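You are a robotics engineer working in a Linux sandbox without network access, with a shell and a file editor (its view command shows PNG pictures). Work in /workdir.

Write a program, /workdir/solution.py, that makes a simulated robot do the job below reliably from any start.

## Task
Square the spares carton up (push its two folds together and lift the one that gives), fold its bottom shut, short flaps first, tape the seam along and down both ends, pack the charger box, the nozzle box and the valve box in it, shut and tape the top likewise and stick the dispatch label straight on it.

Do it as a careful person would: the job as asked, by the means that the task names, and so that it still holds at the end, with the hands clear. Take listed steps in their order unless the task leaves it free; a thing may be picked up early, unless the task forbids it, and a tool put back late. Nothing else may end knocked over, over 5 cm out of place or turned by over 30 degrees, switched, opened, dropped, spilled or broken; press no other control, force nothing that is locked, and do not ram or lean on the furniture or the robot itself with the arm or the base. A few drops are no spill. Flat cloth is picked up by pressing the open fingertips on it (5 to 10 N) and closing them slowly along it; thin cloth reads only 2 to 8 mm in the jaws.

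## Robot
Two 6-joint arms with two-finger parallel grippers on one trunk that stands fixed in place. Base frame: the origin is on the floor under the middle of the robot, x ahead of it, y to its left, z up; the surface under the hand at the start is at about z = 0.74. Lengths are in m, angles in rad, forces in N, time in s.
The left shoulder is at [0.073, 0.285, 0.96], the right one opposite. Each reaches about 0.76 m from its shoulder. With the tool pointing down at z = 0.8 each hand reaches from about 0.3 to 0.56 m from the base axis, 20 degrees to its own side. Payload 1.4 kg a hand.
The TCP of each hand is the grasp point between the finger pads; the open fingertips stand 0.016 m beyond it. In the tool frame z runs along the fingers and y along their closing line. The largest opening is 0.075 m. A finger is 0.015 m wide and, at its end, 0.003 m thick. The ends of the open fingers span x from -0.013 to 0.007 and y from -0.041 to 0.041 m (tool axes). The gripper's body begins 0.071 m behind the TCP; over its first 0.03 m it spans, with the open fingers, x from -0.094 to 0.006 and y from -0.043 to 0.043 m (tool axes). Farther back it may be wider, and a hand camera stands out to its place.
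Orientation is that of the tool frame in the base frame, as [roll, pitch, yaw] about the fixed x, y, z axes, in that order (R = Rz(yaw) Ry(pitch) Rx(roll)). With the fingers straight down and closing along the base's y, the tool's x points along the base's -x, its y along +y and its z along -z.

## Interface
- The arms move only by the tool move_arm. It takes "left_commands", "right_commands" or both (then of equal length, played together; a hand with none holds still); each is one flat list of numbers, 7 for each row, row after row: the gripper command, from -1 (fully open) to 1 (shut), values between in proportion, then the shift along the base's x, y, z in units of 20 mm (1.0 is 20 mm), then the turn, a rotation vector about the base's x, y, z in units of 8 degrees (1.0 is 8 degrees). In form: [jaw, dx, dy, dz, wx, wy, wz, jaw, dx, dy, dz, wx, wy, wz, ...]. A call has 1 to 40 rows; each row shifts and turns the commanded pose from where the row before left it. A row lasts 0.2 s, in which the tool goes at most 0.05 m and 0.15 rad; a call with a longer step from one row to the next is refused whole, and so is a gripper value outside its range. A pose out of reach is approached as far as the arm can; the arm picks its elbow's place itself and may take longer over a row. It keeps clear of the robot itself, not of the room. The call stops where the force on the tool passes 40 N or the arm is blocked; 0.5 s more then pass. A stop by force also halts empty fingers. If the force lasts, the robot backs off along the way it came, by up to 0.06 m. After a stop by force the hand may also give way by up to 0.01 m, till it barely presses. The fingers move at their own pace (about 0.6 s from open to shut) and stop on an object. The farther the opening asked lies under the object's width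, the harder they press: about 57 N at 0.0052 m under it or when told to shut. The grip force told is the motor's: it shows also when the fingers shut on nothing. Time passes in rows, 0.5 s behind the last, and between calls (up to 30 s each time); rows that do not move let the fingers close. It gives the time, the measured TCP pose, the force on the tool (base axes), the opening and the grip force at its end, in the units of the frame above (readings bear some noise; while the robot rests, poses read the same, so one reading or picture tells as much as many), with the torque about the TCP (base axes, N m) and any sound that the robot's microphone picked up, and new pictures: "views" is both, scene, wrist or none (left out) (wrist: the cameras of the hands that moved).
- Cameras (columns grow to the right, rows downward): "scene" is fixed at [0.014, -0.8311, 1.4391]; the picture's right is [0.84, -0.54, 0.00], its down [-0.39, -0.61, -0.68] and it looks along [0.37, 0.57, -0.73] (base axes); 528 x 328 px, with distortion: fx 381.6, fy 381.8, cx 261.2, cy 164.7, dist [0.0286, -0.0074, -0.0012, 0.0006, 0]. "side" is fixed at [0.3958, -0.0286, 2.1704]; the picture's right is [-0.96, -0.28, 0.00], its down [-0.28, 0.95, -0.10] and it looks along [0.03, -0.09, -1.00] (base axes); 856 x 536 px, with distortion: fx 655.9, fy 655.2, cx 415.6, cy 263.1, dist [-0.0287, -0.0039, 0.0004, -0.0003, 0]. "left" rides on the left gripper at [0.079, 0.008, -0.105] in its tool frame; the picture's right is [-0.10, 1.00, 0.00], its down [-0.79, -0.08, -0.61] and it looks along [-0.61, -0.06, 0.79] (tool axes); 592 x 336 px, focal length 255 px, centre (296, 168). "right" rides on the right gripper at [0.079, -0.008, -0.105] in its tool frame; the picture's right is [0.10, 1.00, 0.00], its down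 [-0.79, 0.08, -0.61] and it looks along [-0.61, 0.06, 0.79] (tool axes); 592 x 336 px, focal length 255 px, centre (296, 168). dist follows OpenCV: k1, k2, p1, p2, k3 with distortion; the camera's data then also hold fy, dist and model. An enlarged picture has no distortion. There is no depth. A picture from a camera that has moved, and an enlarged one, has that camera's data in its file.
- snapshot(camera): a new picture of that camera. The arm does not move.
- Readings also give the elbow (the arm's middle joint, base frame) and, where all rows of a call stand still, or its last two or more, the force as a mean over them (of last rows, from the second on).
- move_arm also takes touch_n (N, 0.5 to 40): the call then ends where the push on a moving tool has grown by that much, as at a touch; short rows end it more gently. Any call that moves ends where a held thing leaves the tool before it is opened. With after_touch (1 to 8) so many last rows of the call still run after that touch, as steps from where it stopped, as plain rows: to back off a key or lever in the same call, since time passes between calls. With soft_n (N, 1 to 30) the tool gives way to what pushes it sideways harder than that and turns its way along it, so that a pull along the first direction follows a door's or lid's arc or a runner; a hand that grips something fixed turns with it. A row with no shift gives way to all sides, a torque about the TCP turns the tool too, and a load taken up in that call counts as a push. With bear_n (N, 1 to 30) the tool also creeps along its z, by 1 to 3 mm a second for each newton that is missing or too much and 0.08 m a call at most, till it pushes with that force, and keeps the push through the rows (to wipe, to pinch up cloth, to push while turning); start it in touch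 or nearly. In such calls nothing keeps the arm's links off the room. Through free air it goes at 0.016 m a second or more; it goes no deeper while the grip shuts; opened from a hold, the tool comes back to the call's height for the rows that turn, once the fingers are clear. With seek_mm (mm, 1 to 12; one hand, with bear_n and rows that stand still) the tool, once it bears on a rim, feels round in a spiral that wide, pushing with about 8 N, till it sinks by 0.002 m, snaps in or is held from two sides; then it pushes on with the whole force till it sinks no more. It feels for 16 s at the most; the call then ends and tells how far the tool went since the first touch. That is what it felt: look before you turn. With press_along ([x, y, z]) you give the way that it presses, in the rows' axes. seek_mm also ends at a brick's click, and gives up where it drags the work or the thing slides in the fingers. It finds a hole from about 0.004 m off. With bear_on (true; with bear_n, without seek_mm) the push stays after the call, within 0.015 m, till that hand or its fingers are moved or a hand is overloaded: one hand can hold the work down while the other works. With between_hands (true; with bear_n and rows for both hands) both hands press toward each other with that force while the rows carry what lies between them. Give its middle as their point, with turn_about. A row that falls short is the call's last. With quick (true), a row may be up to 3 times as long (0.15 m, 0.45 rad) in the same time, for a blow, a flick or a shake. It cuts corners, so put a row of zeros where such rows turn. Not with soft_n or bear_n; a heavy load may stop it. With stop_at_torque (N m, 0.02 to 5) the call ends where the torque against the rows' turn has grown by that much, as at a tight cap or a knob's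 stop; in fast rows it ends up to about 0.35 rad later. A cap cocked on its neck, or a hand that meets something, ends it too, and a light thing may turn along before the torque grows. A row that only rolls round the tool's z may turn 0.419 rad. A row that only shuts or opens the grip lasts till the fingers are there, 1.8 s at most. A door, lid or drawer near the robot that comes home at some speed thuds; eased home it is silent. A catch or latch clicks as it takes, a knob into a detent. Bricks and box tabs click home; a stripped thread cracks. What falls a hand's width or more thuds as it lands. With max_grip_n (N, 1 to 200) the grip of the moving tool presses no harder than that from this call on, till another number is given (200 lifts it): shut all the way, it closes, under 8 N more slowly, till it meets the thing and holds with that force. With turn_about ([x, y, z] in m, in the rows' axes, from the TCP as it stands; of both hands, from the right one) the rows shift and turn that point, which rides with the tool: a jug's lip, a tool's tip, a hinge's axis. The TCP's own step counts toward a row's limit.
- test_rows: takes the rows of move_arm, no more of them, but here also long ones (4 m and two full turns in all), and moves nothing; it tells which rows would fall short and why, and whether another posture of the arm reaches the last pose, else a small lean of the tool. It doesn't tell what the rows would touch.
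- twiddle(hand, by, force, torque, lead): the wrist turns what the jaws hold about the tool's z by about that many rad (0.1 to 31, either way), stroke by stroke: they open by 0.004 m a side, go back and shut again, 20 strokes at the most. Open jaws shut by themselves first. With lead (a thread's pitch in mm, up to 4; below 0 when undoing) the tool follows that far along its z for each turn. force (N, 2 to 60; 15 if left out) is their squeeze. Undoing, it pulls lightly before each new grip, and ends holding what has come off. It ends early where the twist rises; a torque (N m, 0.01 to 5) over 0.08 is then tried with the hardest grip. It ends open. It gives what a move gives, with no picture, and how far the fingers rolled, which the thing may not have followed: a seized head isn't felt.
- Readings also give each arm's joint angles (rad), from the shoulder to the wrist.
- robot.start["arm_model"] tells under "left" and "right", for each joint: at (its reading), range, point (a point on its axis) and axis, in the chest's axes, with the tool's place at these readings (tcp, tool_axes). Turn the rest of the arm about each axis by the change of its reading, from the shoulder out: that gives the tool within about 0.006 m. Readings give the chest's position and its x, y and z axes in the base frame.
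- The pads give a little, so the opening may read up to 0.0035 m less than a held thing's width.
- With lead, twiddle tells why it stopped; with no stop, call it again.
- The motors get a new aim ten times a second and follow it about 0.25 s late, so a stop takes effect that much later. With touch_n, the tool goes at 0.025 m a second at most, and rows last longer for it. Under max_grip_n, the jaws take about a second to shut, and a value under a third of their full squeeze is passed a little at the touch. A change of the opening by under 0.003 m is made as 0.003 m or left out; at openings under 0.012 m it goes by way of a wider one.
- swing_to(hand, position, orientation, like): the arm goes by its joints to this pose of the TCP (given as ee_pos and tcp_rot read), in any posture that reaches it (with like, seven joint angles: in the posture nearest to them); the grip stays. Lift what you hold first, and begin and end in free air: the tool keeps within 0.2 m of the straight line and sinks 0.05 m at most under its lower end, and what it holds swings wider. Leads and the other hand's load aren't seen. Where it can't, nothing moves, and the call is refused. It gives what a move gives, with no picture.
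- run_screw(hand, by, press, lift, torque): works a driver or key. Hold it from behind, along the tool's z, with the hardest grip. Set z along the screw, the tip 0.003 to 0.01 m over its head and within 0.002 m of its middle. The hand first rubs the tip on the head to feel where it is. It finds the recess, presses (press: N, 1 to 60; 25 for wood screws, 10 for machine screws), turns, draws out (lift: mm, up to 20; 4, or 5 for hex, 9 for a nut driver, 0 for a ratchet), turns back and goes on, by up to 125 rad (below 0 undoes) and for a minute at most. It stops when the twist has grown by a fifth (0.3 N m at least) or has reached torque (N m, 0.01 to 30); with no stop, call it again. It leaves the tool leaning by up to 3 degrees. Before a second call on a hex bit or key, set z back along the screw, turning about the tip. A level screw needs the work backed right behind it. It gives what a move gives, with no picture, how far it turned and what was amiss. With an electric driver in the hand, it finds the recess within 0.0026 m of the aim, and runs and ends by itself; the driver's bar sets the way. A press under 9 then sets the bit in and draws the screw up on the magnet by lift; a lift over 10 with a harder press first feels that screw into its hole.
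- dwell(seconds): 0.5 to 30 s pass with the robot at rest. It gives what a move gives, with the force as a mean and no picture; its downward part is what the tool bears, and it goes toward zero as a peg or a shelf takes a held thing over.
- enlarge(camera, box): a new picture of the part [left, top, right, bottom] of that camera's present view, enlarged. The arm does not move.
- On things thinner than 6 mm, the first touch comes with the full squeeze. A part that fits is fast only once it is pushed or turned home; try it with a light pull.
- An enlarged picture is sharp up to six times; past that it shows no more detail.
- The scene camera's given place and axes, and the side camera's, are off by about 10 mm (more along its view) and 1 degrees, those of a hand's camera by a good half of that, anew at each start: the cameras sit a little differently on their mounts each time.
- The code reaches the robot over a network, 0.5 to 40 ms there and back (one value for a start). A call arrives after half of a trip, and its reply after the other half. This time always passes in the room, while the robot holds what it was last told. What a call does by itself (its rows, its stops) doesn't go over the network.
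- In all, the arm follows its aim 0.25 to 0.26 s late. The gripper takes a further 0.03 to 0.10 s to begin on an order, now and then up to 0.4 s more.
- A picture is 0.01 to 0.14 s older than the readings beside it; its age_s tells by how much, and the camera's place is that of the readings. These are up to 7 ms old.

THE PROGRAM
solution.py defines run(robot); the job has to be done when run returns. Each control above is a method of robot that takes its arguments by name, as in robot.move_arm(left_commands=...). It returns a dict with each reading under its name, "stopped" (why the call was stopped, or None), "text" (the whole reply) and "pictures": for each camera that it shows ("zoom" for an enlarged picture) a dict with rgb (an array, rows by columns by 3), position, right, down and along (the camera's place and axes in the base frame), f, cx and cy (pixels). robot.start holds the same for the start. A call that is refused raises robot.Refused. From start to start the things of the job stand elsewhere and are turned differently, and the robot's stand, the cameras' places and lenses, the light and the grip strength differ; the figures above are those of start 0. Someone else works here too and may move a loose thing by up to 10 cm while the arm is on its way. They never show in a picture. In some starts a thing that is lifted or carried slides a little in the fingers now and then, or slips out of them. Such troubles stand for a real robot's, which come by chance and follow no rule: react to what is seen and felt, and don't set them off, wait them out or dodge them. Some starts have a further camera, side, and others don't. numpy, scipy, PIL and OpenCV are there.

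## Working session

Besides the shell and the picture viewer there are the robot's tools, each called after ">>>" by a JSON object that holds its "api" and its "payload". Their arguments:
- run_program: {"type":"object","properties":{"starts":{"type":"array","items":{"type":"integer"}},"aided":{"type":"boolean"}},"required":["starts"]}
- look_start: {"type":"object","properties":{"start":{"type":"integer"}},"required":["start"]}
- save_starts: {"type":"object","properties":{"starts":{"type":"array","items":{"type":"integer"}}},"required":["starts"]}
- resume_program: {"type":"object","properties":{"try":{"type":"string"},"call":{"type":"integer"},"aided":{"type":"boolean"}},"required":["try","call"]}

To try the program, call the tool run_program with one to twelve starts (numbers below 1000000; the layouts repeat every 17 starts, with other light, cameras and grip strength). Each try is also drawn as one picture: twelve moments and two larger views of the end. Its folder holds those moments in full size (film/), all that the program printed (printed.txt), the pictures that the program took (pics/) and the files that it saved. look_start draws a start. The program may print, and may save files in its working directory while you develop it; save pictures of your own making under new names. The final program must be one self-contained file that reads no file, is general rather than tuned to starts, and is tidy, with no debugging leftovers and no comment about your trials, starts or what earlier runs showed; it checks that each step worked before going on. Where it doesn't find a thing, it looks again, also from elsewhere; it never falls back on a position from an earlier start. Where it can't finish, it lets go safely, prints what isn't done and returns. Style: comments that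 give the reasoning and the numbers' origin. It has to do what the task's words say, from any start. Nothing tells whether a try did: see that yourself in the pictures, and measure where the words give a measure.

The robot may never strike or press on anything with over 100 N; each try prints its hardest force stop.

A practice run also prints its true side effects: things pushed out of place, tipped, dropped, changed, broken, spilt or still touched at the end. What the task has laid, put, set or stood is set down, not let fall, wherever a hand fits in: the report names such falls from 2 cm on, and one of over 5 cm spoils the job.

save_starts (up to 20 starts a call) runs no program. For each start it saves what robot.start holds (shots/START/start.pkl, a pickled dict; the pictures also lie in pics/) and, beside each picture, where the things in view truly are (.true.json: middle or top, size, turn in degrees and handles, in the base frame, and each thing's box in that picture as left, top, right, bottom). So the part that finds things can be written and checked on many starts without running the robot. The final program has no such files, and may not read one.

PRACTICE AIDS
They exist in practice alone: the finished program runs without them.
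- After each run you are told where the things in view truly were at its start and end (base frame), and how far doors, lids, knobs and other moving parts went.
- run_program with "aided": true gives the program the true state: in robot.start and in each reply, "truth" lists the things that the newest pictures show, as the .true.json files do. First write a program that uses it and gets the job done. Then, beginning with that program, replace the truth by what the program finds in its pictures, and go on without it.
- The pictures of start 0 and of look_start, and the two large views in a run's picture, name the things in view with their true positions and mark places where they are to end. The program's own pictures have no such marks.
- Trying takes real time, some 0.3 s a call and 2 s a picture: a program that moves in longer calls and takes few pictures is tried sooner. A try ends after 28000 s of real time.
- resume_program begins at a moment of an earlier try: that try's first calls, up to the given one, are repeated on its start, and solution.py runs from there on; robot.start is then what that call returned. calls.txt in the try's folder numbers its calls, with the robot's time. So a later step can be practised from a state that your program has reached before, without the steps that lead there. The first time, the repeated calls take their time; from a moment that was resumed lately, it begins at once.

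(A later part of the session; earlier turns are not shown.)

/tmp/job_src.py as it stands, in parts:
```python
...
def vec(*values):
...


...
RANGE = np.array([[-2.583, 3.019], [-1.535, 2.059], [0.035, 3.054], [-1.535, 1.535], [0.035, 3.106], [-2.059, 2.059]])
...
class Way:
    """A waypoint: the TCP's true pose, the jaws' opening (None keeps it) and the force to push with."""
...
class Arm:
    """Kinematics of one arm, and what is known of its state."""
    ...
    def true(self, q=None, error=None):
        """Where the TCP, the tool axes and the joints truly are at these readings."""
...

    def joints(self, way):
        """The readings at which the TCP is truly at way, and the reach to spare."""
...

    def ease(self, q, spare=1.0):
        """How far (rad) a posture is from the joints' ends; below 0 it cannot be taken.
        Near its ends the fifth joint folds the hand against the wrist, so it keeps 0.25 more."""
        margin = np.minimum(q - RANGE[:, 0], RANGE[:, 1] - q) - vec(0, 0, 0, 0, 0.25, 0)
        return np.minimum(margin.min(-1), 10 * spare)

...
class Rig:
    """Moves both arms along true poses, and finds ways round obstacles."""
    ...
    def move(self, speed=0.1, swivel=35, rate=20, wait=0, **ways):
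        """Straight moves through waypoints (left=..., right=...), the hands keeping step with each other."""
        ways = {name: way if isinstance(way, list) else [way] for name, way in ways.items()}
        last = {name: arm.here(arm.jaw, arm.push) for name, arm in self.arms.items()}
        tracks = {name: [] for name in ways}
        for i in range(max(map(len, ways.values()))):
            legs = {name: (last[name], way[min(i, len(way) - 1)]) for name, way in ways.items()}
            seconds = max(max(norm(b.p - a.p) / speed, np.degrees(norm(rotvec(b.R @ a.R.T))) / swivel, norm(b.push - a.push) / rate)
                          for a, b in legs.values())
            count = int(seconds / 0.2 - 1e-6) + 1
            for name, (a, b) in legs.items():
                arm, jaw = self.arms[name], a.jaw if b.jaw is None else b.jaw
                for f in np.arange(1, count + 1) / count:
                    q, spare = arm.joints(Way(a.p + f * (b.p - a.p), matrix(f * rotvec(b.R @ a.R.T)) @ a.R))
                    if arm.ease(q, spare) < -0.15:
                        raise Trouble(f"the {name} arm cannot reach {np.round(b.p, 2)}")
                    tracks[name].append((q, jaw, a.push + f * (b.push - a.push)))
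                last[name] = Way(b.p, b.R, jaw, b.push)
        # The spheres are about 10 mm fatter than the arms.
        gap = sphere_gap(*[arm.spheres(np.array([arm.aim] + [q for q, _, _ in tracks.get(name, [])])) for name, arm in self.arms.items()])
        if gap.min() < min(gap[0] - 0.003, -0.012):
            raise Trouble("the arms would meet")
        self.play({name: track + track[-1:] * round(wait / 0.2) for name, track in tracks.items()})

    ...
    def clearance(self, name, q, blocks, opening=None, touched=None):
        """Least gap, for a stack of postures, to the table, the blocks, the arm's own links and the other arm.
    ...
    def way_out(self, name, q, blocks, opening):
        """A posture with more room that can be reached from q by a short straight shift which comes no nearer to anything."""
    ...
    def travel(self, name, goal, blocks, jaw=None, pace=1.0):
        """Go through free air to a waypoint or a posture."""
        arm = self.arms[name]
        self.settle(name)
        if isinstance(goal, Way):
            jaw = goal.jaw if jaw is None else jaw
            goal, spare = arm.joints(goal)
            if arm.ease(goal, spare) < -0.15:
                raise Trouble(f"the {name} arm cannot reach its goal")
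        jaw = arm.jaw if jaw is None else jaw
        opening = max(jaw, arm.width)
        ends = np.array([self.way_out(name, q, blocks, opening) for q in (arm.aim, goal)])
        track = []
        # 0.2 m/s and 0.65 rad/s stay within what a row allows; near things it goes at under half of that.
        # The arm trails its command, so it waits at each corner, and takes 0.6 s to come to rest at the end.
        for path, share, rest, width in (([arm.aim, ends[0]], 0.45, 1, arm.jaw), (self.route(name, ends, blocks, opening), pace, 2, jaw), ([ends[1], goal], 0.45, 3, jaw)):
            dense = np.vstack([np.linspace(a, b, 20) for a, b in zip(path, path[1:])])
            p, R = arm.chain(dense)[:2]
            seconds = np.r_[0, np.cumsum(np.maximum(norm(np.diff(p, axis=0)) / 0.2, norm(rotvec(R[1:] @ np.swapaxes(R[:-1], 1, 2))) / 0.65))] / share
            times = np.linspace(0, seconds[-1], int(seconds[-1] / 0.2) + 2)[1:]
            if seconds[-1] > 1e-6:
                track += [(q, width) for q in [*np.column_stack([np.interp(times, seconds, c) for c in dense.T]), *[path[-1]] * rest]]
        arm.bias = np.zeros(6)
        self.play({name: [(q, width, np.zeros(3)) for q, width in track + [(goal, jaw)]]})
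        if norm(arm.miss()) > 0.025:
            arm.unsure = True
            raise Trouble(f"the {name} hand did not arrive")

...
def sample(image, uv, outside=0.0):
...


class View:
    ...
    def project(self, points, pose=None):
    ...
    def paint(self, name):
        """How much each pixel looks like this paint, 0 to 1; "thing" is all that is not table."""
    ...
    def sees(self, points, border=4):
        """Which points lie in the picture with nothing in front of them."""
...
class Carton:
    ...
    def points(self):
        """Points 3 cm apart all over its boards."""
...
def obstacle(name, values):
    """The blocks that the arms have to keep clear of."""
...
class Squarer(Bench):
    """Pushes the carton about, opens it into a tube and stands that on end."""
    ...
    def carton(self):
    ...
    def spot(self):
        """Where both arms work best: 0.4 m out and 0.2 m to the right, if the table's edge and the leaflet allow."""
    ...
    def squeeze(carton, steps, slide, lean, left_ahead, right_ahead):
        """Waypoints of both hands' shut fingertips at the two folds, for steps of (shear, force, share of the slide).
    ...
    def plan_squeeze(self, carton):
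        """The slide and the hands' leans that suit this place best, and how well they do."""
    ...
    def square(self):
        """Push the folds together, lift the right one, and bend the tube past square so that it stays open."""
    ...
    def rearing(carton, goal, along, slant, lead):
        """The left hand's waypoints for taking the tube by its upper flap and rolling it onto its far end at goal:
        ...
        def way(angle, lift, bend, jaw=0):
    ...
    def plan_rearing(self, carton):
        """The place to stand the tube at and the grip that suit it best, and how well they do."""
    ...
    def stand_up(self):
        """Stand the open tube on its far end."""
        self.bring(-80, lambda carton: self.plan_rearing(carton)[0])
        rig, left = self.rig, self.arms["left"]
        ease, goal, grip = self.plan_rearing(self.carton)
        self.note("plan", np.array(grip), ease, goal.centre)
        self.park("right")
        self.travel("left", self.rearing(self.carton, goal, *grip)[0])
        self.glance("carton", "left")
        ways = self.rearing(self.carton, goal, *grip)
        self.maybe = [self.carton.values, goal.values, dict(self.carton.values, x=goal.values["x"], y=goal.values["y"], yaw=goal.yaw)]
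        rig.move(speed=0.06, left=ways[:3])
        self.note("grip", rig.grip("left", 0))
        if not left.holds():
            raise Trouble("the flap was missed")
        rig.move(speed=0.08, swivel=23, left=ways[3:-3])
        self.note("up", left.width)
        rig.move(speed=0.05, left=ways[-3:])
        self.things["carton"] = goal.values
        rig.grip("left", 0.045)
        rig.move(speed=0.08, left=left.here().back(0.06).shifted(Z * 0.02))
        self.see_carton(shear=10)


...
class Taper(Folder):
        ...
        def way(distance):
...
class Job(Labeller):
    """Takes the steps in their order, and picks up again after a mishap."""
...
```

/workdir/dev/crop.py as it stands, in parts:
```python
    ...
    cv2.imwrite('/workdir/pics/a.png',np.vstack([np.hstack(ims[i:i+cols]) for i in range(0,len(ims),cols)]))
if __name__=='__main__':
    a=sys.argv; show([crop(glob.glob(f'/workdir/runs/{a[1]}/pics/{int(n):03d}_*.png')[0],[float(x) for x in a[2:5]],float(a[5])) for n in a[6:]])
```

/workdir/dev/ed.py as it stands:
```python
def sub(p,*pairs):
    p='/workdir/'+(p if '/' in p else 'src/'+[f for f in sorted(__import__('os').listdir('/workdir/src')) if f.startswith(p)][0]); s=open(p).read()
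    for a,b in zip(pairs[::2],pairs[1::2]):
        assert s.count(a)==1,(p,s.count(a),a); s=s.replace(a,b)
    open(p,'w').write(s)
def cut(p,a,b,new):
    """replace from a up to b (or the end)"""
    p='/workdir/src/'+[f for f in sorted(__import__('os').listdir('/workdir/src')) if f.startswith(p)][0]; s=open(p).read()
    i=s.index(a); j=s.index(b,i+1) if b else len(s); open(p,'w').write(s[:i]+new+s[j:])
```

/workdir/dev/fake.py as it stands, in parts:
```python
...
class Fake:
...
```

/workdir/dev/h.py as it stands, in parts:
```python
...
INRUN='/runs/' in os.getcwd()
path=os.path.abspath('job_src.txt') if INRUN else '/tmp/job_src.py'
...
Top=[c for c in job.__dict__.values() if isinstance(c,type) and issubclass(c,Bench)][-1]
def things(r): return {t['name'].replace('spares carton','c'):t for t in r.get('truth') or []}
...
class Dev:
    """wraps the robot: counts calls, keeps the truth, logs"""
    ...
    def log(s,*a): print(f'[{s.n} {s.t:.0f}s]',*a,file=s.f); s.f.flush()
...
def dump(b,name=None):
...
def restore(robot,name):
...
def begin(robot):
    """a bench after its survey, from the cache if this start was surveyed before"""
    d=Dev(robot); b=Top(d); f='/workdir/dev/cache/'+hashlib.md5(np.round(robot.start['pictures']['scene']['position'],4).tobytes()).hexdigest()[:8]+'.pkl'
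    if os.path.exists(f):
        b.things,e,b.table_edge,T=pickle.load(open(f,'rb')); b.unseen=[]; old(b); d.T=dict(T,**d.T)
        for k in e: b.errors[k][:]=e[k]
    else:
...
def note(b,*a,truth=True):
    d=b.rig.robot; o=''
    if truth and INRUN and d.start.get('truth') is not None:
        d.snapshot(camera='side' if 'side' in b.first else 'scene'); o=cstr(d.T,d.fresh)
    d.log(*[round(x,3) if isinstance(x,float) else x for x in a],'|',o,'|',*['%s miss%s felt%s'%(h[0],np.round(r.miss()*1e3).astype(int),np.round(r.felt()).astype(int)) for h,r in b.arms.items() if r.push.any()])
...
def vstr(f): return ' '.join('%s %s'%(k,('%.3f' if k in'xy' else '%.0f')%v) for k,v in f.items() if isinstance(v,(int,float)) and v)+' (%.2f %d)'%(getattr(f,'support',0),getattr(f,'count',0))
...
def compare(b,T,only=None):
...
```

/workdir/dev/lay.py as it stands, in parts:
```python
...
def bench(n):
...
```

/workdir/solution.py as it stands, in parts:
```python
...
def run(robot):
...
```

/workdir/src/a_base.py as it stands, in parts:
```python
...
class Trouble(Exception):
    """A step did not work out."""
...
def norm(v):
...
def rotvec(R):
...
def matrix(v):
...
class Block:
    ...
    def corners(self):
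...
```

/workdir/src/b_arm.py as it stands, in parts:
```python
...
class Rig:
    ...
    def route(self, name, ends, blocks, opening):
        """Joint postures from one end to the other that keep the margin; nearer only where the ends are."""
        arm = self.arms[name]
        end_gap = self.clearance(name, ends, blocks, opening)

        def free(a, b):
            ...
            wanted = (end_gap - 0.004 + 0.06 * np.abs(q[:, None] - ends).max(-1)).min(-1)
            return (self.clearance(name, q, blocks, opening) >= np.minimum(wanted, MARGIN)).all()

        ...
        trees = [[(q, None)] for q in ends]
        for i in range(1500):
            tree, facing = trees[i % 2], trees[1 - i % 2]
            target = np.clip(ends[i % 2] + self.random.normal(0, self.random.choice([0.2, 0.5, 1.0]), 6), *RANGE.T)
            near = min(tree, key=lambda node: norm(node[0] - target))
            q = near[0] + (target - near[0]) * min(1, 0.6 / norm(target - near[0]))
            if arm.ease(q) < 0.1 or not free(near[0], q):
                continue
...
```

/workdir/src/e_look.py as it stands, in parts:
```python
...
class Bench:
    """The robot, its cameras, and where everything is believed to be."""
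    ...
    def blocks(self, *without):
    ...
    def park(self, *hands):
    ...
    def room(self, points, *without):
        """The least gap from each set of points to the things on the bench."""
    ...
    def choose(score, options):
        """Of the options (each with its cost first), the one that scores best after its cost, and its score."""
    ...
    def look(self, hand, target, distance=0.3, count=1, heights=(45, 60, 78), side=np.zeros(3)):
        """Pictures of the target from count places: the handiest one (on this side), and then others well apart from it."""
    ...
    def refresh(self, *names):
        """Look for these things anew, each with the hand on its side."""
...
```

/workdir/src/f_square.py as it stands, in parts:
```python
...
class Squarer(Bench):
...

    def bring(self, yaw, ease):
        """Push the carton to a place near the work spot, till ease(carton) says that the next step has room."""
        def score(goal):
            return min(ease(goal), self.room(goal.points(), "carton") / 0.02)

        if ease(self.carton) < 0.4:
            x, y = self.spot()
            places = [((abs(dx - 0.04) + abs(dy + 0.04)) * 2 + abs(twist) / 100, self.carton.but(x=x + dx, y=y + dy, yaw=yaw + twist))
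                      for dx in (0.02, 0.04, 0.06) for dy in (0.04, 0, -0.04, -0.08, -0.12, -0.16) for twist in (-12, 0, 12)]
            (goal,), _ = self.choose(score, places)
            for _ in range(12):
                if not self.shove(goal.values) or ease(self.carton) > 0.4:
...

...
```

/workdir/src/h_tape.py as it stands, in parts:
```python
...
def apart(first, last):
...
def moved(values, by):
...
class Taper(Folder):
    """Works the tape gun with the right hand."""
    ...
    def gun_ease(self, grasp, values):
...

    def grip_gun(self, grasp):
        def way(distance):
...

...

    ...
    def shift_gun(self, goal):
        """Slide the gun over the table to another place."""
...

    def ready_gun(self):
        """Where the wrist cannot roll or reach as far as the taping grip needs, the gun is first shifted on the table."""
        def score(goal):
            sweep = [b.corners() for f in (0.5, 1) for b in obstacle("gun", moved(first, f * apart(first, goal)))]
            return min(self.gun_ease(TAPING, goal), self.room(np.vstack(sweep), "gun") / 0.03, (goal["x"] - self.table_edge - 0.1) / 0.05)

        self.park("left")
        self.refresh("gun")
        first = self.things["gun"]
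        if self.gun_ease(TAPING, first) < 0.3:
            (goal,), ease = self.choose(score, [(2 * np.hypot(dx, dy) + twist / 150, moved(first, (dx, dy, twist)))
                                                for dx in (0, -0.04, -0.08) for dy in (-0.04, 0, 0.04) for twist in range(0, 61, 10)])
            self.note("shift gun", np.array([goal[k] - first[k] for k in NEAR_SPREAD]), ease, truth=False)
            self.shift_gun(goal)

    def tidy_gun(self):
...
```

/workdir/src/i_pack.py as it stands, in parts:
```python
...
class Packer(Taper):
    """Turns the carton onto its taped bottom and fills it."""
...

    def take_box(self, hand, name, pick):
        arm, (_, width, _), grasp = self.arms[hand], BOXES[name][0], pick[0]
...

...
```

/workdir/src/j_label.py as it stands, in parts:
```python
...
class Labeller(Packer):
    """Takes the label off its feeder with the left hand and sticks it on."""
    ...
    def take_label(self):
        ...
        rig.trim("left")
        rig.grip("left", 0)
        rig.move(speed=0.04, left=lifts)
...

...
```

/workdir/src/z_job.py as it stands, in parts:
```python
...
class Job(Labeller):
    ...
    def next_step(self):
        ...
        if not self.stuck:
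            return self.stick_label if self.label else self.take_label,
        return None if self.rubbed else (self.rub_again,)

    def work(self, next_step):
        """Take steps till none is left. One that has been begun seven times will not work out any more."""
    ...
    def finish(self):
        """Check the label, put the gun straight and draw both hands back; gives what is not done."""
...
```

```bash
cd /workdir; cat > dev/full.py <<'E'
"""dry run of the whole job on layouts: the arms follow their aims, the cameras confirm what is believed"""
import sys; sys.path.insert(0,'/workdir/dev')
from lay import *
import h,io
def read(r,reply):
    for a in r.arms.values():
        if a.aim is None: continue
        a.q=a.aim; hw=getattr(a,'hw',0)
        if a.jaw>hw: a.hw=hw=0
        a.width=max(a.jaw,hw)
_read=Rig.read
Bench.refit=lambda *a,**k:True; Bench.snap=lambda *a:None; Bench.zooms=lambda *a:[]; h.dump=lambda *a,**k:None
Fake.dwell=lambda s,**k:dict(s.r,text='',stopped=None)
Bench.see_held=lambda s,h,g,p:g
_g=Rig.grip
def _grip(r,n,o,force=200):
    f=sys._getframe(1); c=f.f_code.co_name
    if o==0: r.arms[n].hw={'grip_gun':.021,'take_box':f.f_locals.get('width'),'take_label':0}.get(c,.003)
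    return _g(r,n,o,force)
Rig.grip=_grip
def _it(s):
    for hand,arm in s.arms.items(): o=s.carton.u*arm.side; s.look(hand,s.carton.centre+o*.1,.3,1,(25,40,55),o)
    return True
Taper.is_taped=_it
Labeller.see_label=lambda s,v,values,sup:values
def _shl(s): s.look("right",s.carton.top+Z*.07,0.24,2,(45,60,78),s.carton.u); return s.label
Labeller.see_held_label=_shl
def _la(s): s.park('left'); s.look('right',s.carton.top,.25,2,(60,78)); return 0
Labeller.label_angle=_la
def _ci(s,name,hand='right'): s.look(hand,s.carton.centre+.03*s.carton.u,.32,1,(70,85)); del s.things[name]; s.packed.append(name); return True
Packer.check_in=_ci
_sh=Squarer.shove
def shove(s,goal):
    ok=_sh(s,goal); s.note('shove',ok,vec(goal['x'],goal['y'],goal['yaw']))
    if ok: s.things['carton']=dict(goal)
    return ok
Squarer.shove=shove
Job.take_stock=lambda s:(_ for _ in ()).throw(SystemExit)
if __name__=='__main__':
  V='-v' in sys.argv
  for n in [int(a) for a in sys.argv[1:] if a.isdigit()] or range(17):
    Rig.read=_read; b,d=bench(n); Rig.read=read; d.f=io.StringIO(); t=time.time()
    try: b.work(b.next_step); left=b.finish()
    except SystemExit: left='STOPPED'
    except Exception: left=traceback.format_exc()[-700:]
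    L=[l.split('] ',1)[1].replace(' |  |','') for l in d.f.getvalue().split('\n') if l]
    print('==',n,left,'sim',round(d.robot.t),'cpu',round(time.time()-t))
    for l in L:
        low=[float(x) for x in re.findall(r'(?<![\[\d.-])(-?\d\.\d+)(?: \[[^\]]*\](?: -?\d+ -?[\d.]+)?)?\s*$',l.split('|')[0])] if l.startswith(('plan','pinch','anchor','box','relay','shift','swing','peel','lay')) else []
        if V and not l.startswith((' .','(')) or l.startswith(('trouble','shove','relay')) or any(x<.3 for x in low): print('   ',l[:190])
    sys.stdout.flush()
E
python dev/full.py 13 -v | cut -c1-150
```

```text
shut: the right arm cannot reach [ 0.36 -0.31  1.07]; looking again
== 13 STOPPED sim 172 cpu 6
    plan [ 0. 25. 10. 10.] 1.0
    left off r miss[0 0 0] felt[ 0  2 -4]
    DONE square 0
    plan [-0.04 58.   38.  ] 1.0 [ 0.4   -0.2    0.877]
    grip 0.003
    up 0.003
    DONE stand_up 0
    plan right 90/11 90/6 62/0 -0.123
    pinch [-0.09, 50, -1] 0.501
    plan left 0/32 0/24 0/15 0.766
    pinch [0.09, 0, -1] 0.399
    trouble: the right arm cannot reach [ 0.36 -0.31  1.07] ['crease:1726', 'let_back:1698', 'unpinch:1648', 'move:429']
```

```bash
cd /workdir; python - <<'E'
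import sys; sys.path.insert(0,'dev')
from ed import *
sub('b','''    def ease(self, q, spare=1.0):''','''    def posture(self, way):
        """The readings for a waypoint. Where a joint would come to its end, the tool turns about its pushing point instead."""
        def solved(turned):
            R = matrix(turned) @ way.R
            return self.joints(Way(way.p + (way.R - R) @ self.point, R))

        turned, keep = np.zeros(3), vec(0.02, 0.02, 0.02, 0.03, 0.13, 0.03)
        for _ in range(5):
            q, spare = solved(turned)
            beyond = q - np.clip(q, RANGE[:, 0] + keep, RANGE[:, 1] - keep)
            if np.abs(beyond).max() < 0.003:
                break
            slopes = np.column_stack([solved(turned + 0.01 * axis)[0] - q for axis in (X, Y, Z)]) / 0.01
            turned -= np.linalg.lstsq(slopes[beyond != 0], beyond[beyond != 0], rcond=0.1)[0]
        if spare < -0.015 or norm(turned) > 0.4 or np.abs(beyond).max() > 0.05:
            raise Trouble(f"the {self.name} arm cannot reach {np.round(way.p, 2)}")
        return q

    def ease(self, q, spare=1.0):''',
'''                    q, spare = arm.joints(Way(a.p + f * (b.p - a.p), matrix(f * rotvec(b.R @ a.R.T)) @ a.R))
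                    if arm.ease(q, spare) < -0.15:
                        raise Trouble(f"the {name} arm cannot reach {np.round(b.p, 2)}")
''','''                    q = arm.posture(Way(a.p + f * (b.p - a.p), matrix(f * rotvec(b.R @ a.R.T)) @ a.R))
''',
'''            jaw = goal.jaw if jaw is None else jaw
            goal, spare = arm.joints(goal)
            if arm.ease(goal, spare) < -0.15:
                raise Trouble(f"the {name} arm cannot reach its goal")
''','''            goal, jaw = arm.posture(goal), goal.jaw if jaw is None else jaw
''')
E
cat >> dev/h.py <<'E'
_post=Arm.posture; BENT=[0]
def posture(a,way):
    q=_post(a,way); t=np.degrees(norm(rotvec(a.true(q)[1]@way.R.T)))
    if t>BENT[0]+2.5 and DEV:
        BENT[0]=t; DEV[-1].log('bent',a.name,round(t),'J%d'%(np.argmin(np.minimum(q-RANGE[:,0],RANGE[:,1]-q)-vec(0,0,0,0,.1,0))+1),[f.name for f in traceback.extract_stack()[:-1] if 'job_src' in f.filename][-3:-1])
    if t<.5 and a.name==getattr(Arm,'last',None): BENT[0]=0
    if t>=.5: Arm.last=a.name
    return q
Arm.posture=posture
E
sed -i "s/l.startswith(('trouble','shove','relay'))/l.startswith(('trouble','shove','relay','bent'))/" dev/full.py; python dev/full.py 13 -v | cut -c1-150
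```

```text
== 13 [] sim 916 cpu 36
    plan [ 0. 25. 10. 10.] 1.0
    left off r miss[0 0 0] felt[ 0  2 -4]
    DONE square 0
    plan [-0.04 58.   38.  ] 1.0 [ 0.4   -0.2    0.877]
    grip 0.003
    up 0.003
    DONE stand_up 0
    plan right 90/11 90/6 62/0 -0.123
    pinch [-0.09, 50, -1] 0.501
    plan left 0/32 0/24 0/15 0.766
    pinch [0.09, 0, -1] 0.399
    bent right 6 J4 ['come_to', 'travel']
    bent right 3 J4 ['let_back', 'unpinch']
    bent right 6 J4 ['let_back', 'unpinch']
    bent right 10 J4 ['let_back', 'unpinch']
    plan left 8/50 0.794
    plan right 125/42 125/49 125/57 0.825
    DONE shut 0
    shift gun [-0.08  0.04 50.  ] 1.0
    shifting -0.08 [0.423 0.    0.906] 1.0
    plan hold 8/34 8/29 0.802
    top [0. 0. 0.] l miss[0 0 0] felt[  0   0 -11] r miss[0 0 0] felt[ 0  0 -5]
    up l miss[0 0 0] felt[  0   0 -10] r miss[0 0 0] felt[ 0  0 -7]
    anchor -0.07 -28.0 0.531 l miss[0 0 0] felt[  0   0 -10] r miss[0 0 0] felt[ 0  0 -7]
    anchored l miss[0 0 0] felt[ 0  0 -7] r miss[0 0 0] felt[ 0  0 -7]
    taped
    DONE seal 0
    swing left -20.0 46.0 1.0 [ 0.45  -0.2    0.829] -74 1
    swing right 140.0 38.0 0.795 [ 0.45  -0.2    0.829] -74 1
    DONE lay_down 1
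    plan [-0.04 58.   38.  ] 1.0 [ 0.4   -0.2    0.792]
    grip 0.003
    up 0.003
    DONE stand_up 1
    box charger box right [0.03 8.   1.   4.   0.  ] (180, -12) -7.185
    relay 0.465 0.04 -10 (0, 0) 1
    take [0. 0. 0.]
    down [0. 0. 0.] l miss[0 0 0] felt[ 0  0 -2]
    box right [0.03 8.   1.   4.   0.  ] (0, 12) 1.0
    take [0. 0. 0.]
    down [0. 0. 0.] r miss[0 0 0] felt[ 0  0 -2]
    DONE pack_box charger box 1
    box nozzle box right [ 0.045 16.     1.    16.     0.   ] (0, 0) 1.0
    take [0. 0. 0.]
    down [0. 0. 0.] r miss[0 0 0] felt[ 0  0 -2]
    DONE pack_box nozzle box 1
    box valve box right [ 0.06 32.    1.    4.    0.  ] (180, 0) 1.0
    take [0. 0. 0.]
    down [0. 0. 0.] r miss[0 0 0] felt[ 0  0 -2]
    DONE pack_box valve box 1
    plan left 0/32 0/24 0/15 0.766
    pinch [0.09, -10, -1] 0.808
    plan right 62/0 -180/7 -180/15 166/24 166/41 161/33 0.523
    pinch [-0.06, 40, -1] 1.0
    plan left 8/50 0.751 r miss[0 0 0] felt[ 0  0 -5]
    right off l miss[0 0 0] felt[-1 -1 -3]
    plan left 8/50 0.751
    plan right 140/42 140/50 0.762
    DONE shut 1
    plan hold 0/29 0.709
    top [0. 0. 0.] l miss[0 0 0] felt[  0   0 -11] r miss[0 0 0] felt[ 0  0 -5]
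    up l miss[0 0 0] felt[  0   0 -10] r miss[0 0 0] felt[ 0  0 -7]
    anchor -0.07 -38.0 0.798 l miss[0 0 0] felt[  0   0 -10] r miss[0 0 0] felt[ 0  0 -7]
    anchored l miss[0 0 0] felt[ 0  0 -7] r miss[0 0 0] felt[ 0  0 -7]
    taped
    DONE seal 1
    peel [ 1.  0. -0.] [-0.  1. -0.] 15 1.0
    DONE take_label 2
    lay 1 20 1.0 150.0 20.0 0.981
    DONE stick_label 2
    shifting -0.08 [0.423 0.    0.906] 1.0
    DONE tidy_gun 2
    DONE tidy_gun 2
```

```bash
cd /workdir; (python dev/full.py 0 1 2 3 4 5 6 7 > /tmp/f1.txt 2>&1 &); python dev/full.py 8 9 10 11 12 14 15 16 > /tmp/f2.txt 2>&1; sleep 20; cat /tmp/f1.txt /tmp/f2.txt | grep -v "let_back', 'unpinch\|right 6 J4 \['come_to\|62/0 -0.123" | cut -c1-150
```

```text
== 0 [] sim 920 cpu 57
    shove True [  0.437  -0.32  -85.   ]
    plan left 0/32 0/40 0/24 0.27
    bent right 7 J4 ['come_to', 'travel']
    plan left 0/32 0/24 0.27
    plan right 62/0 90/6 -0.303
    bent right 3 J4 ['tape', 'roll']
== 1 [] sim 905 cpu 39
== 2 [] sim 928 cpu 40
    box charger box right [0.03 8.   1.   4.   0.  ] (0, 0) -5.072
    relay 0.395 0.11 -10 (0, 0) 1
== 3 [] sim 933 cpu 41
    box charger box right [0.03 8.   1.   4.   0.  ] (0, -12) -6.796
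    relay 0.29 0.04 -40 (180, 0) 1
== 4 [] sim 925 cpu 40
    box nozzle box right [ 0.06 40.    1.   16.    8.  ] (0, 12) -0.292
    relay 0.395 0.005 -10 (0, 0) 0.686
== 5 [] sim 940 cpu 44
    box nozzle box right [ 0.06 32.    1.   16.    8.  ] (180, -12) 0.132
    relay 0.395 0.04 -10 (0, 24) 0.969
square: the carton could not be pushed to a place with room; looking again
== 8 STOPPED sim 29 cpu 16
    shove True [  0.386  -0.24  -85.   ]
    shove False [  0.386  -0.24  -85.   ]
    trouble: the carton could not be pushed to a place with room ['work:2534', 'square:1491', 'bring:1440']
== 9 [] sim 905 cpu 41
== 10 [] sim 923 cpu 39
    box charger box right [0.03 8.   1.   4.   0.  ] (0, 12) -7.141
    relay 0.36 0.04 -40 (0, 0) 1
== 11 [] sim 935 cpu 41
    box nozzle box right [ 0.03  8.    1.   16.    0.  ] (0, -12) -0.383
    relay 0.395 0.04 -10 (180, 0) 1
== 12 [] sim 933 cpu 51
    shove True [  0.42  -0.28 -85.  ]
    box nozzle box right [ 0.06 40.    1.   16.    8.  ] (180, 12) -6.525
    relay 0.36 0.04 -10 (180, 0) 1
stand_up: no free way for the left arm; looking again
== 14 STOPPED sim 72 cpu 9
    trouble: no free way for the left arm ['stand_up:1588', 'travel:1025', 'travel:552', 'route:525']
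== 15 [] sim 927 cpu 40
    box nozzle box right [ 0.045 16.     1.    16.     0.   ] (180, 12) -5.838
    relay 0.395 0.04 -10 (180, 0) 1
== 16 [] sim 974 cpu 49
    shove True [  0.44  -0.2  -85.  ]
    box charger box right [0.03 8.   1.   4.   0.  ] (0, -12) -9.145
    relay 0.36 0.04 -40 (180, -12) 0.496
    box nozzle box right [ 0.06 40.    1.   16.    8.  ] (0, 0) -4.576
    relay 0.36 0.04 -10 (0, 0) 1
```

```bash
cd /workdir; tail -n +19 /tmp/f1.txt | grep -A12 "== [67]" | grep -v "let_back', 'unpinch\|right 6 J4 \['come_to\|62/0 -0.123" | cut -c1-150; cat > /tmp/t.py <<'E'
import sys; sys.path.insert(0,'/workdir/dev')
from full import *
b,d=bench(8); print({k:np.round([v['x'],v['y'],v['yaw']],2) for k,v in b.things.items()},b.spot())
x,y=b.spot()
for dx in (0.02,0.04,0.06):
  for dy in (0.04,0,-.04,-.08):
    o=[]
    for tw in (-12,0,12):
        c=b.carton.but(x=x+dx,y=y+dy,yaw=-85+tw); e,_,tube=b.plan_squeeze(c); o.append('%.2f %.2f %.2f'%(e,b.plan_rearing(tube)[0],b.room(c.points(),'carton')/.02))
    print(dx,dy,' | '.join(o))
Rig.read=h._read if hasattr(h,'_read') else Rig.read
b,d=bench(14); Rig.read=read; b.square(); print(vstr(Fit(b.things['carton'])))
e,goal,grip=b.plan_rearing(b.carton); print(e,grip); W=b.rearing(b.carton,goal,*grip); b.park('right')
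L=b.arms['left']; q=L.joints(W[0])[0]; print(q,L.aim,[round(float(b.rig.clearance('left',x,b.blocks(),.05)),3) for x in (q,L.aim,b.rig.way_out('left',q,b.blocks(),.05))]); print(why(b,'left',W[:2]))
E
python /tmp/t.py | cut -c1-260 | grep -v "^\["
```

```text
== 6 [] sim 947 cpu 59
    shove True [  0.44  -0.28 -73.  ]
    box nozzle box right [ 0.03  8.    1.   16.    0.  ] (0, 0) -0.674
    relay 0.395 0.04 -10 (180, 12) 0.022
{'feeder': array([0.38, 0.08, 4.  ]), 'leaflet': array([ 0.67, -0.14, 10.  ]), 'gun': array([ 0.44, -0.55, 21.  ]), 'charger box': array([   0.52,    0.24, -161.  ]), 'nozzle box': array([ 0.25,  0.15, 68.  ]), 'valve box': array([   0.35,    0.23, -180.  ]), 
0.02 0.04 -3.07 1.00 -0.35 | -2.05 0.79 -0.35 | -0.51 0.32 -0.35
0.02 0 -1.98 1.00 0.04 | -1.69 0.63 0.89 | 0.01 -0.10 -0.21
0.02 -0.04 -0.43 1.00 0.00 | -0.31 0.70 1.64 | -0.32 -0.51 1.74
0.02 -0.08 0.18 1.00 -0.68 | -1.78 0.63 -0.23 | -2.19 -0.37 -0.08
0.04 0.04 -3.04 1.00 -0.35 | -2.48 1.00 -0.35 | -0.78 1.00 -0.35
0.04 0 -1.98 1.00 -0.05 | -2.20 1.00 0.86 | -0.50 0.62 0.21
0.04 -0.04 -0.42 1.00 0.18 | -0.48 1.00 1.20 | -0.65 0.37 1.76
0.04 -0.08 -0.81 0.94 -0.59 | -2.19 1.00 -0.58 | -2.23 0.37 -0.10
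0.06 0.04 -2.00 1.00 -0.35 | -2.74 1.00 -0.35 | -1.37 1.00 -0.35
0.06 0 -2.08 1.00 -0.01 | -2.11 1.00 -0.03 | -1.13 1.00 -0.02
0.06 -0.04 -0.36 1.00 -0.00 | -0.47 1.00 0.22 | -0.70 1.00 0.93
0.06 -0.08 -1.53 0.93 -0.63 | -2.19 1.00 -0.61 | -1.66 0.59 -0.46
x 0.446 y -0.252 yaw -57 shear 85 lying 1 (0.00 0)
0.7915467806076659 [-0.04, 70, 38]
J5 0.62 body 11 | J5 0.69 carto 6
```

```bash
cd /workdir; tail -n 12 /tmp/f1.txt | grep -A12 "== 7" | cut -c1-150; cat > /tmp/t.py <<'E'
import sys; sys.path.insert(0,'/workdir/dev')
from full import *
b,d=bench(8); x,y=b.spot(); print(x,y)
steps = [(0, 0, 0), (30, 1, 0), (65, 1, 0), (65, 1, 0.5), (65, 1, 1), (110, 1, 1)]
for dx,dy,tw in((.02,-.04,0),(.04,-.04,0),(.04,-.04,12),(.04,-.02,12)):
    c=b.carton.but(x=x+dx,y=y+dy,yaw=-85+tw); e,plan,tube=b.plan_squeeze(c); l,r=b.squeeze(c,steps,*plan); print(dx,dy,tw,e,plan)
    print(why(b,'left',l,'carton')); print(why(b,'right',r,'carton',beside=l))
    print([round(float(b.room(c.but(**dict(zip('xy',c.centre+c.u*(s+WIDTH/2*(cos(140)-1)))),shear=140).points(),'carton')),3) for s in np.arange(0,.15,.02)])
b,d=bench(14); Rig.read=read; d.f=io.StringIO(); b.square()
e,goal,grip=b.plan_rearing(b.carton); W=b.rearing(b.carton,goal,*grip); b.park('right')
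L=b.arms['left']; q=L.joints(W[0])[0]; print('q',q,L.aim,[round(float(b.rig.clearance('left',x,b.blocks(),.05)),3) for x in (q,L.aim,b.rig.way_out('left',q,b.blocks(),.05))]); print(why(b,'left',W[:2]))
E
python /tmp/t.py | cut -c1-260 
```

```text
0.36557457170160623 -0.2
0.02 -0.04 0 -0.31319373311605864 [0.1, 15, 40, 40]
J5 0.84 feede -4 | J5 0.83 feede -2 | J5 0.82 feede 18 | J5 0.92 feede 18 | J4 0.85 feede 21 | J4 0.79 feede 2
J3 0.70 gun 7 | J3 0.55 body 53 | J3 0.40 body 45 | J3 0.49 body 49 | J3 0.62 body 54 | J3 0.25 body 43
[-0.009, 0.0, 0.008, 0.021, 0.032, 0.043, 0.054, 0.056]
0.04 -0.04 0 -0.4765947579844747 [0.1, 15, 10, 40]
J4 1.18 feede -7 | J4 1.16 feede -5 | J4 1.07 feede 19 | J5 1.07 feede 10 | J5 0.93 feede 29 | J5 0.91 feede 7
J3 0.77 gun 0 | J3 0.62 gun 53 | J3 0.47 body 65 | J3 0.55 body 69 | J3 0.68 body 74 | J3 0.31 body 63
[-0.009, 0.002, 0.008, 0.022, 0.031, 0.033, 0.035, 0.036]
0.04 -0.04 12 -0.6491128204118098 [0.08, 25, 40, 25]
J5 0.72 feede 8 | J5 0.72 feede 8 | J5 0.71 body 24 | J6 0.72 feede 20 | J6 0.68 feede 22 | J6 0.69 feede 14
J5 1.00 gun -9 | J5 0.96 gun 47 | J3 0.88 self 87 | J5 0.92 self 86 | J5 0.87 self 85 | J3 0.61 body 84
[-0.016, -0.009, 0.002, 0.009, 0.022, 0.026, 0.024, 0.021]
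0.04 -0.02 12 0.35236602294762276 [0.1, 15, 40, 25]
J5 0.69 feede 5 | J5 0.68 feede 5 | J5 0.68 feede 17 | J5 0.73 feede 25 | J6 0.69 feede 18 | J6 0.70 feede 11
J5 1.01 gun 6 | J5 0.98 gun 64 | J3 0.86 self 87 | J5 0.94 self 87 | J5 0.88 self 85 | J3 0.63 self 89
[-0.027, -0.016, -0.009, 0.002, 0.008, 0.022, 0.02, 0.018]
q [ 1.395  0.979  1.237 -0.375  2.232 -0.769] [0.543 0.392 1.419 0.879 0.752 1.145] [0.0, 0.072, 0.014]
J5 0.62 body 11 | J5 0.69 carto 6
```

```bash
cd /workdir; pkill -f full.py; tail -n 3 /tmp/f1.txt | cut -c1-150; cat > /tmp/t.py <<'E'
import sys; sys.path.insert(0,'/workdir/dev')
from lay import *
for n in range(17):
    b,d=bench(n); V=[v for k,v in b.first.items() if k not in HANDS]
    for v in V: v.maps['robot']=np.full((400,400),9.)
    pts=np.array([[.45,y,TABLE] for y in np.arange(-.5,-1.3,-.02)]); o=[]
    for v in V:
        s=v.sees(pts); t=sample(v.paint('table'),v.project(pts))>.5
        o.append('%s seen to %.2f table to %.2f'%(v.camera,pts[s,1].min() if s.any() else 0,pts[s&t,1].min() if (s&t).any() else 0))
    print(n,'gun %.2f'%b.things['gun']['y'],*o)
E
python /tmp/t.py
```

```text
    box charger box left [ 0.045 48.     1.     4.    -8.   ] (0, -12) -0.766
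    relay 0.255 -0.03 -70 (0, -24) 0.14
    trouble: no free way for the left arm ['pack_box:2249', 'travel:1025', 'travel:552', 'route:525']
0 gun -0.72 scene seen to -0.78 table to -0.78 side seen to -0.76 table to -0.66
1 gun -0.57 scene seen to -1.28 table to -0.52 side seen to -1.12 table to -0.84
2 gun -0.60 scene seen to -0.66 table to -0.56 side seen to -0.94 table to -0.92
3 gun -0.51 scene seen to -1.28 table to -0.62 side seen to -1.04 table to -0.80
4 gun -0.60 scene seen to -0.50 table to -0.50 side seen to -0.58 table to -0.58
5 gun -0.61 scene seen to -0.50 table to -0.50 side seen to -0.84 table to -0.84
6 gun -0.60 scene seen to -1.28 table to -1.18 side seen to -0.92 table to -0.92
7 gun -0.61 scene seen to -0.84 table to -0.84 side seen to -1.24 table to -0.84
8 gun -0.55 scene seen to -0.54 table to 0.00 side seen to -0.70 table to -0.70
9 gun -0.68 scene seen to -0.60 table to -0.60 side seen to -0.84 table to -0.84
10 gun -0.58 scene seen to -1.28 table to -0.78 side seen to -0.74 table to -0.74
11 gun -0.60 scene seen to -0.60 table to -0.60 side seen to -1.24 table to -0.84
12 gun -0.67 scene seen to -0.56 table to -0.56 side seen to -1.28 table to -0.88
13 gun -0.59 scene seen to -0.62 table to -0.62 side seen to -0.54 table to -0.54
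14 gun -0.62 scene seen to -0.62 table to -0.60 side seen to -0.86 table to -0.84
15 gun -0.60 scene seen to -0.54 table to -0.54 side seen to -1.28 table to -0.90
16 gun -0.48 scene seen to -0.90 table to -0.84 side seen to -0.92 table to -0.86
```

```bash
cd /workdir; python - <<'E'
import sys; sys.path.insert(0,'dev')
from ed import *
sub('b','''        """Joint postures from one end to the other that keep the margin; nearer only where the ends are."""
        arm = self.arms[name]
        end_gap = self.clearance(name, ends, blocks, opening)
''','''        """Joint postures from one end to the other that keep the margin; nearer only where the ends are, or if there is no other way."""
        arm, margin = self.arms[name], MARGIN
        end_gap = self.clearance(name, ends, blocks, opening)
''',"np.minimum(wanted, MARGIN)).all()","np.minimum(wanted, margin)).all()",
'''        for i in range(1500):
            tree, facing = trees[i % 2], trees[1 - i % 2]
            target = np.clip(ends[i % 2] + self.random.normal(0, self.random.choice([0.2, 0.5, 1.0]), 6), *RANGE.T)
''','''        for i in range(2400):
            tree, facing, margin = trees[i % 2], trees[1 - i % 2], MARGIN - 0.01 * (i // 800)
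            about = tree[self.random.integers(len(tree))][0] if self.random.random() < 0.5 else ends[i % 2]
            target = np.clip(about + self.random.normal(0, self.random.choice([0.08, 0.2, 0.5, 1.0]), 6), *RANGE.T)
''',"if arm.ease(q) < 0.1 or not free","if arm.ease(q) < min(0.1, arm.ease(near[0])) or not free")
sub('f','''    def bring(self, yaw, ease):
        """Push the carton to a place near the work spot, till ease(carton) says that the next step has room."""
        def score(goal):
            return min(ease(goal), self.room(goal.points(), "carton") / 0.02)

        if ease(self.carton) < 0.4:
            x, y = self.spot()
            places = [((abs(dx - 0.04) + abs(dy + 0.04)) * 2 + abs(twist) / 100, self.carton.but(x=x + dx, y=y + dy, yaw=yaw + twist))
                      for dx in (0.02, 0.04, 0.06) for dy in (0.04, 0, -0.04, -0.08, -0.12, -0.16) for twist in (-12, 0, 12)]
            (goal,), _ = self.choose(score, places)
''','''    def clear_gun(self):
        """Get the tape gun out of the carton's way; gives whether it was moved."""
        raise NotImplementedError

    def bring(self, yaw, ease):
        """Push the carton to a place near the work spot, till ease(carton) says that the next step has room."""
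        def score(goal):
            return min(ease(goal), self.room(goal.points(), "carton") / 0.02)

        if ease(self.carton) < 0.4:
            x, y = self.spot()
            places = [((abs(dx - 0.04) + abs(dy + 0.04)) * 2 + abs(twist) / 100, self.carton.but(x=x + dx, y=y + dy, yaw=yaw + twist))
                      for dx in (0.02, 0.04, 0.06) for dy in (0.04, 0, -0.04, -0.08, -0.12, -0.16) for twist in (-12, 0, 12)]
            (goal,), best = self.choose(score, places)
            if best < 0.7 and self.clear_gun():
                (goal,), best = self.choose(score, places)
            self.note("bring", goal.centre, goal.yaw, best, truth=False)
''')
sub('h','''    def ready_gun(self):
        """Where the wrist cannot roll or reach as far as the taping grip needs, the gun is first shifted on the table."""
        def score(goal):
            sweep = [b.corners() for f in (0.5, 1) for b in obstacle("gun", moved(first, f * apart(first, goal)))]
            return min(self.gun_ease(TAPING, goal), self.room(np.vstack(sweep), "gun") / 0.03, (goal["x"] - self.table_edge - 0.1) / 0.05)

        self.park("left")
        self.refresh("gun")
        first = self.things["gun"]
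        if self.gun_ease(TAPING, first) < 0.3:
            (goal,), ease = self.choose(score, [(2 * np.hypot(dx, dy) + twist / 150, moved(first, (dx, dy, twist)))
                                                for dx in (0, -0.04, -0.08) for dy in (-0.04, 0, 0.04) for twist in range(0, 61, 10)])
            self.note("shift gun", np.array([goal[k] - first[k] for k in NEAR_SPREAD]), ease, truth=False)
            self.shift_gun(goal)
''','''    def gun_place(self, sideways):
        """The nearest place, by one of these steps to the left, from which the gun can be taken for taping; and how well."""
        def score(goal):
            sweep = [b.corners() for f in (0.5, 1) for b in obstacle("gun", moved(first, f * apart(first, goal)))]
            return min(self.gun_ease(TAPING, goal), self.room(np.vstack(sweep), "gun") / 0.03, (goal["x"] - self.table_edge - 0.1) / 0.05)

        first = self.things["gun"]
        (goal,), ease = self.choose(score, [(2 * np.hypot(dx, dy) + abs(twist) / 150, moved(first, (dx, dy, twist)))
                                            for dx in (0, -0.04, -0.08, -0.12) for dy in sideways for twist in range(-20, 61, 10)])
        self.note("shift gun", np.array([goal[k] - first[k] for k in NEAR_SPREAD]), ease, truth=False)
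        return goal

    def clear_gun(self):
        """The gun goes to 0.66 m on the right: clear of the flat carton and a hand, and still well on the table."""
        step = -0.66 - self.things["gun"]["y"]
        if step < -0.03:
            self.shift_gun(self.gun_place([step]))
        return step < -0.03

    def ready_gun(self):
        """Where the wrist cannot roll or reach as far as the taping grip needs, the gun is first shifted on the table."""
        self.park("left")
        self.refresh("gun")
        if self.gun_ease(TAPING, self.things["gun"]) < 0.3:
            self.shift_gun(self.gun_place((-0.04, 0, 0.04)))
''')
E
sed -i "s/('trouble','shove','relay','bent')/('trouble','shove','relay','bent','bring')/" dev/full.py
(python dev/full.py 7 > /tmp/f1.txt 2>&1 &); python dev/full.py 8 14 16 > /tmp/f2.txt 2>&1; cat /tmp/f1.txt /tmp/f2.txt | grep -v "let_back', 'unpinch\|right 6 J4 \['come_to\|62/0 -0.123" | cut -c1-150
```

```text
== 7 [] sim 995 cpu 79
    bring [ 0.405 -0.32   0.747] -85 0.537
    shove True [  0.405  -0.32  -85.   ]
    plan right 62/0 0.194
    box charger box left [ 0.045 48.     1.     4.    -8.   ] (0, -12) -0.766
    relay 0.255 -0.03 -70 (0, -24) 0.14
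    box nozzle box right [ 0.06 40.    1.   16.    8.  ] (0, 12) -4.071
    relay 0.5 -0.03 -10 (0, 0) 1
== 8 [] sim 936 cpu 69
    bring [ 0.406 -0.32   0.747] -85 0.763
    shove True [  0.406  -0.32  -85.   ]
    plan right 62/0 0.186
    pinch [0.06, -10, -1] 0.226
    bent right 10 J4 ['come_to', 'travel']
== 14 [] sim 899 cpu 48
== 16 [] sim 972 cpu 43
    bring [ 0.44  -0.2    0.747] -85 0.8
    shove True [  0.44  -0.2  -85.  ]
    box charger box right [0.03 8.   1.   4.   0.  ] (0, -12) -9.145
    relay 0.36 0.04 -40 (180, -12) 0.496
    box nozzle box right [ 0.06 40.    1.   16.    8.  ] (0, 0) -4.576
    relay 0.36 0.04 -10 (0, 0) 1
```

```bash
cd /workdir; python - <<'E'
import sys; sys.path.insert(0,'dev')
from ed import *
sub('f','''self.note("grip", rig.grip("left", 0))''','''rig.grip("left", 0)''')
sub('dev/h.py',"    d=b.rig.robot; o=''\n","    d=b.rig.robot; o=''\n    if a[0]=='DONE' and INRUN: dump(b)\n")
E
cat >> dev/h.py <<'E'
def whole(robot,state=None,limit=4):
    """the whole job, with logs; gives up after so many recoveries"""
    if state: b,d=restore(robot,state+'.pkl')
    else: d=Dev(robot); b=Top(d)
    count=[0]; ts=Job.take_stock; sv=Bench.survey
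    def take_stock(s):
        count[0]+=1
        if count[0]>limit: raise KeyboardInterrupt
        ts(s); d.log('RECOVERED'); dump(s)
    def survey(s): sv(s); d.log(compare(s,d.T),'edge %.3f'%s.table_edge)
    Job.take_stock=take_stock; Bench.survey=survey
    try:
        b.work(b.next_step); left=b.finish(); d.log('END',left,compare(b,d.T,'gun'))
    except KeyboardInterrupt: d.log('GAVE UP')
    except Exception: d.log('CRASH',traceback.format_exc()[-900:])
    d.log('cpu %.0f'%time.process_time())
E
cat > dev/W <<'E'
#!/bin/bash
# W [STATE] [limit]: dev solution.py for the whole job
s=None; [ -n "$1" -a "$1" != - ] && s="'$1'"
printf "import sys; sys.path.insert(0,'/workdir/dev')\nfrom h import *\ndef run(robot): whole(robot,$s,${2:-4})\n" > /workdir/solution.py
E
cat > dev/V <<'E'
#!/usr/bin/env python
"""V RUN: one line of steps for each start, and the troubles"""
import sys,glob,re
for d in sorted(glob.glob(f'/workdir/runs/{sys.argv[1]}*')):
    o=''
    try: L=open(d+'/log.txt').read().split('\n')
    except OSError: continue
    for i,l in enumerate(L):
        m=re.match(r'\[(\d+) (\d+)s\] (.*)',l)
        if not m:
            if l: o+='\n  '+l[:150]
            continue
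        n,t,x=m.groups()
        if x.startswith('DONE'): o+=' %s@%s'%(re.sub(r'[\d|]| box','',x[5:]).strip().replace('pack_box ','')[:9],n)
        elif x.startswith('trouble'): o+='\n  !%s %s\n  '%(n,re.sub(r"['\[\]]|work:\d+', ",'',x[9:])[:170])
        elif x.startswith(('END','GAVE','CRASH','RECOV','cpu')): o+=' %s@%s%s'%(x[:150],n,' '+t+'s' if x[0]=='c' else '')
        elif 'thud' in x or 'crack' in x: o+=' (thud %s)'%n
    print(d.split('/')[-1]+':'+o)
E
chmod +x dev/W dev/V; dev/W; cat solution.py; grep -n "self.note(.*rig\.\(grip\|move\|call\)" src/*.py
```

```text
import sys; sys.path.insert(0,'/workdir/dev')
from h import *
def run(robot): whole(robot,None,4)
```

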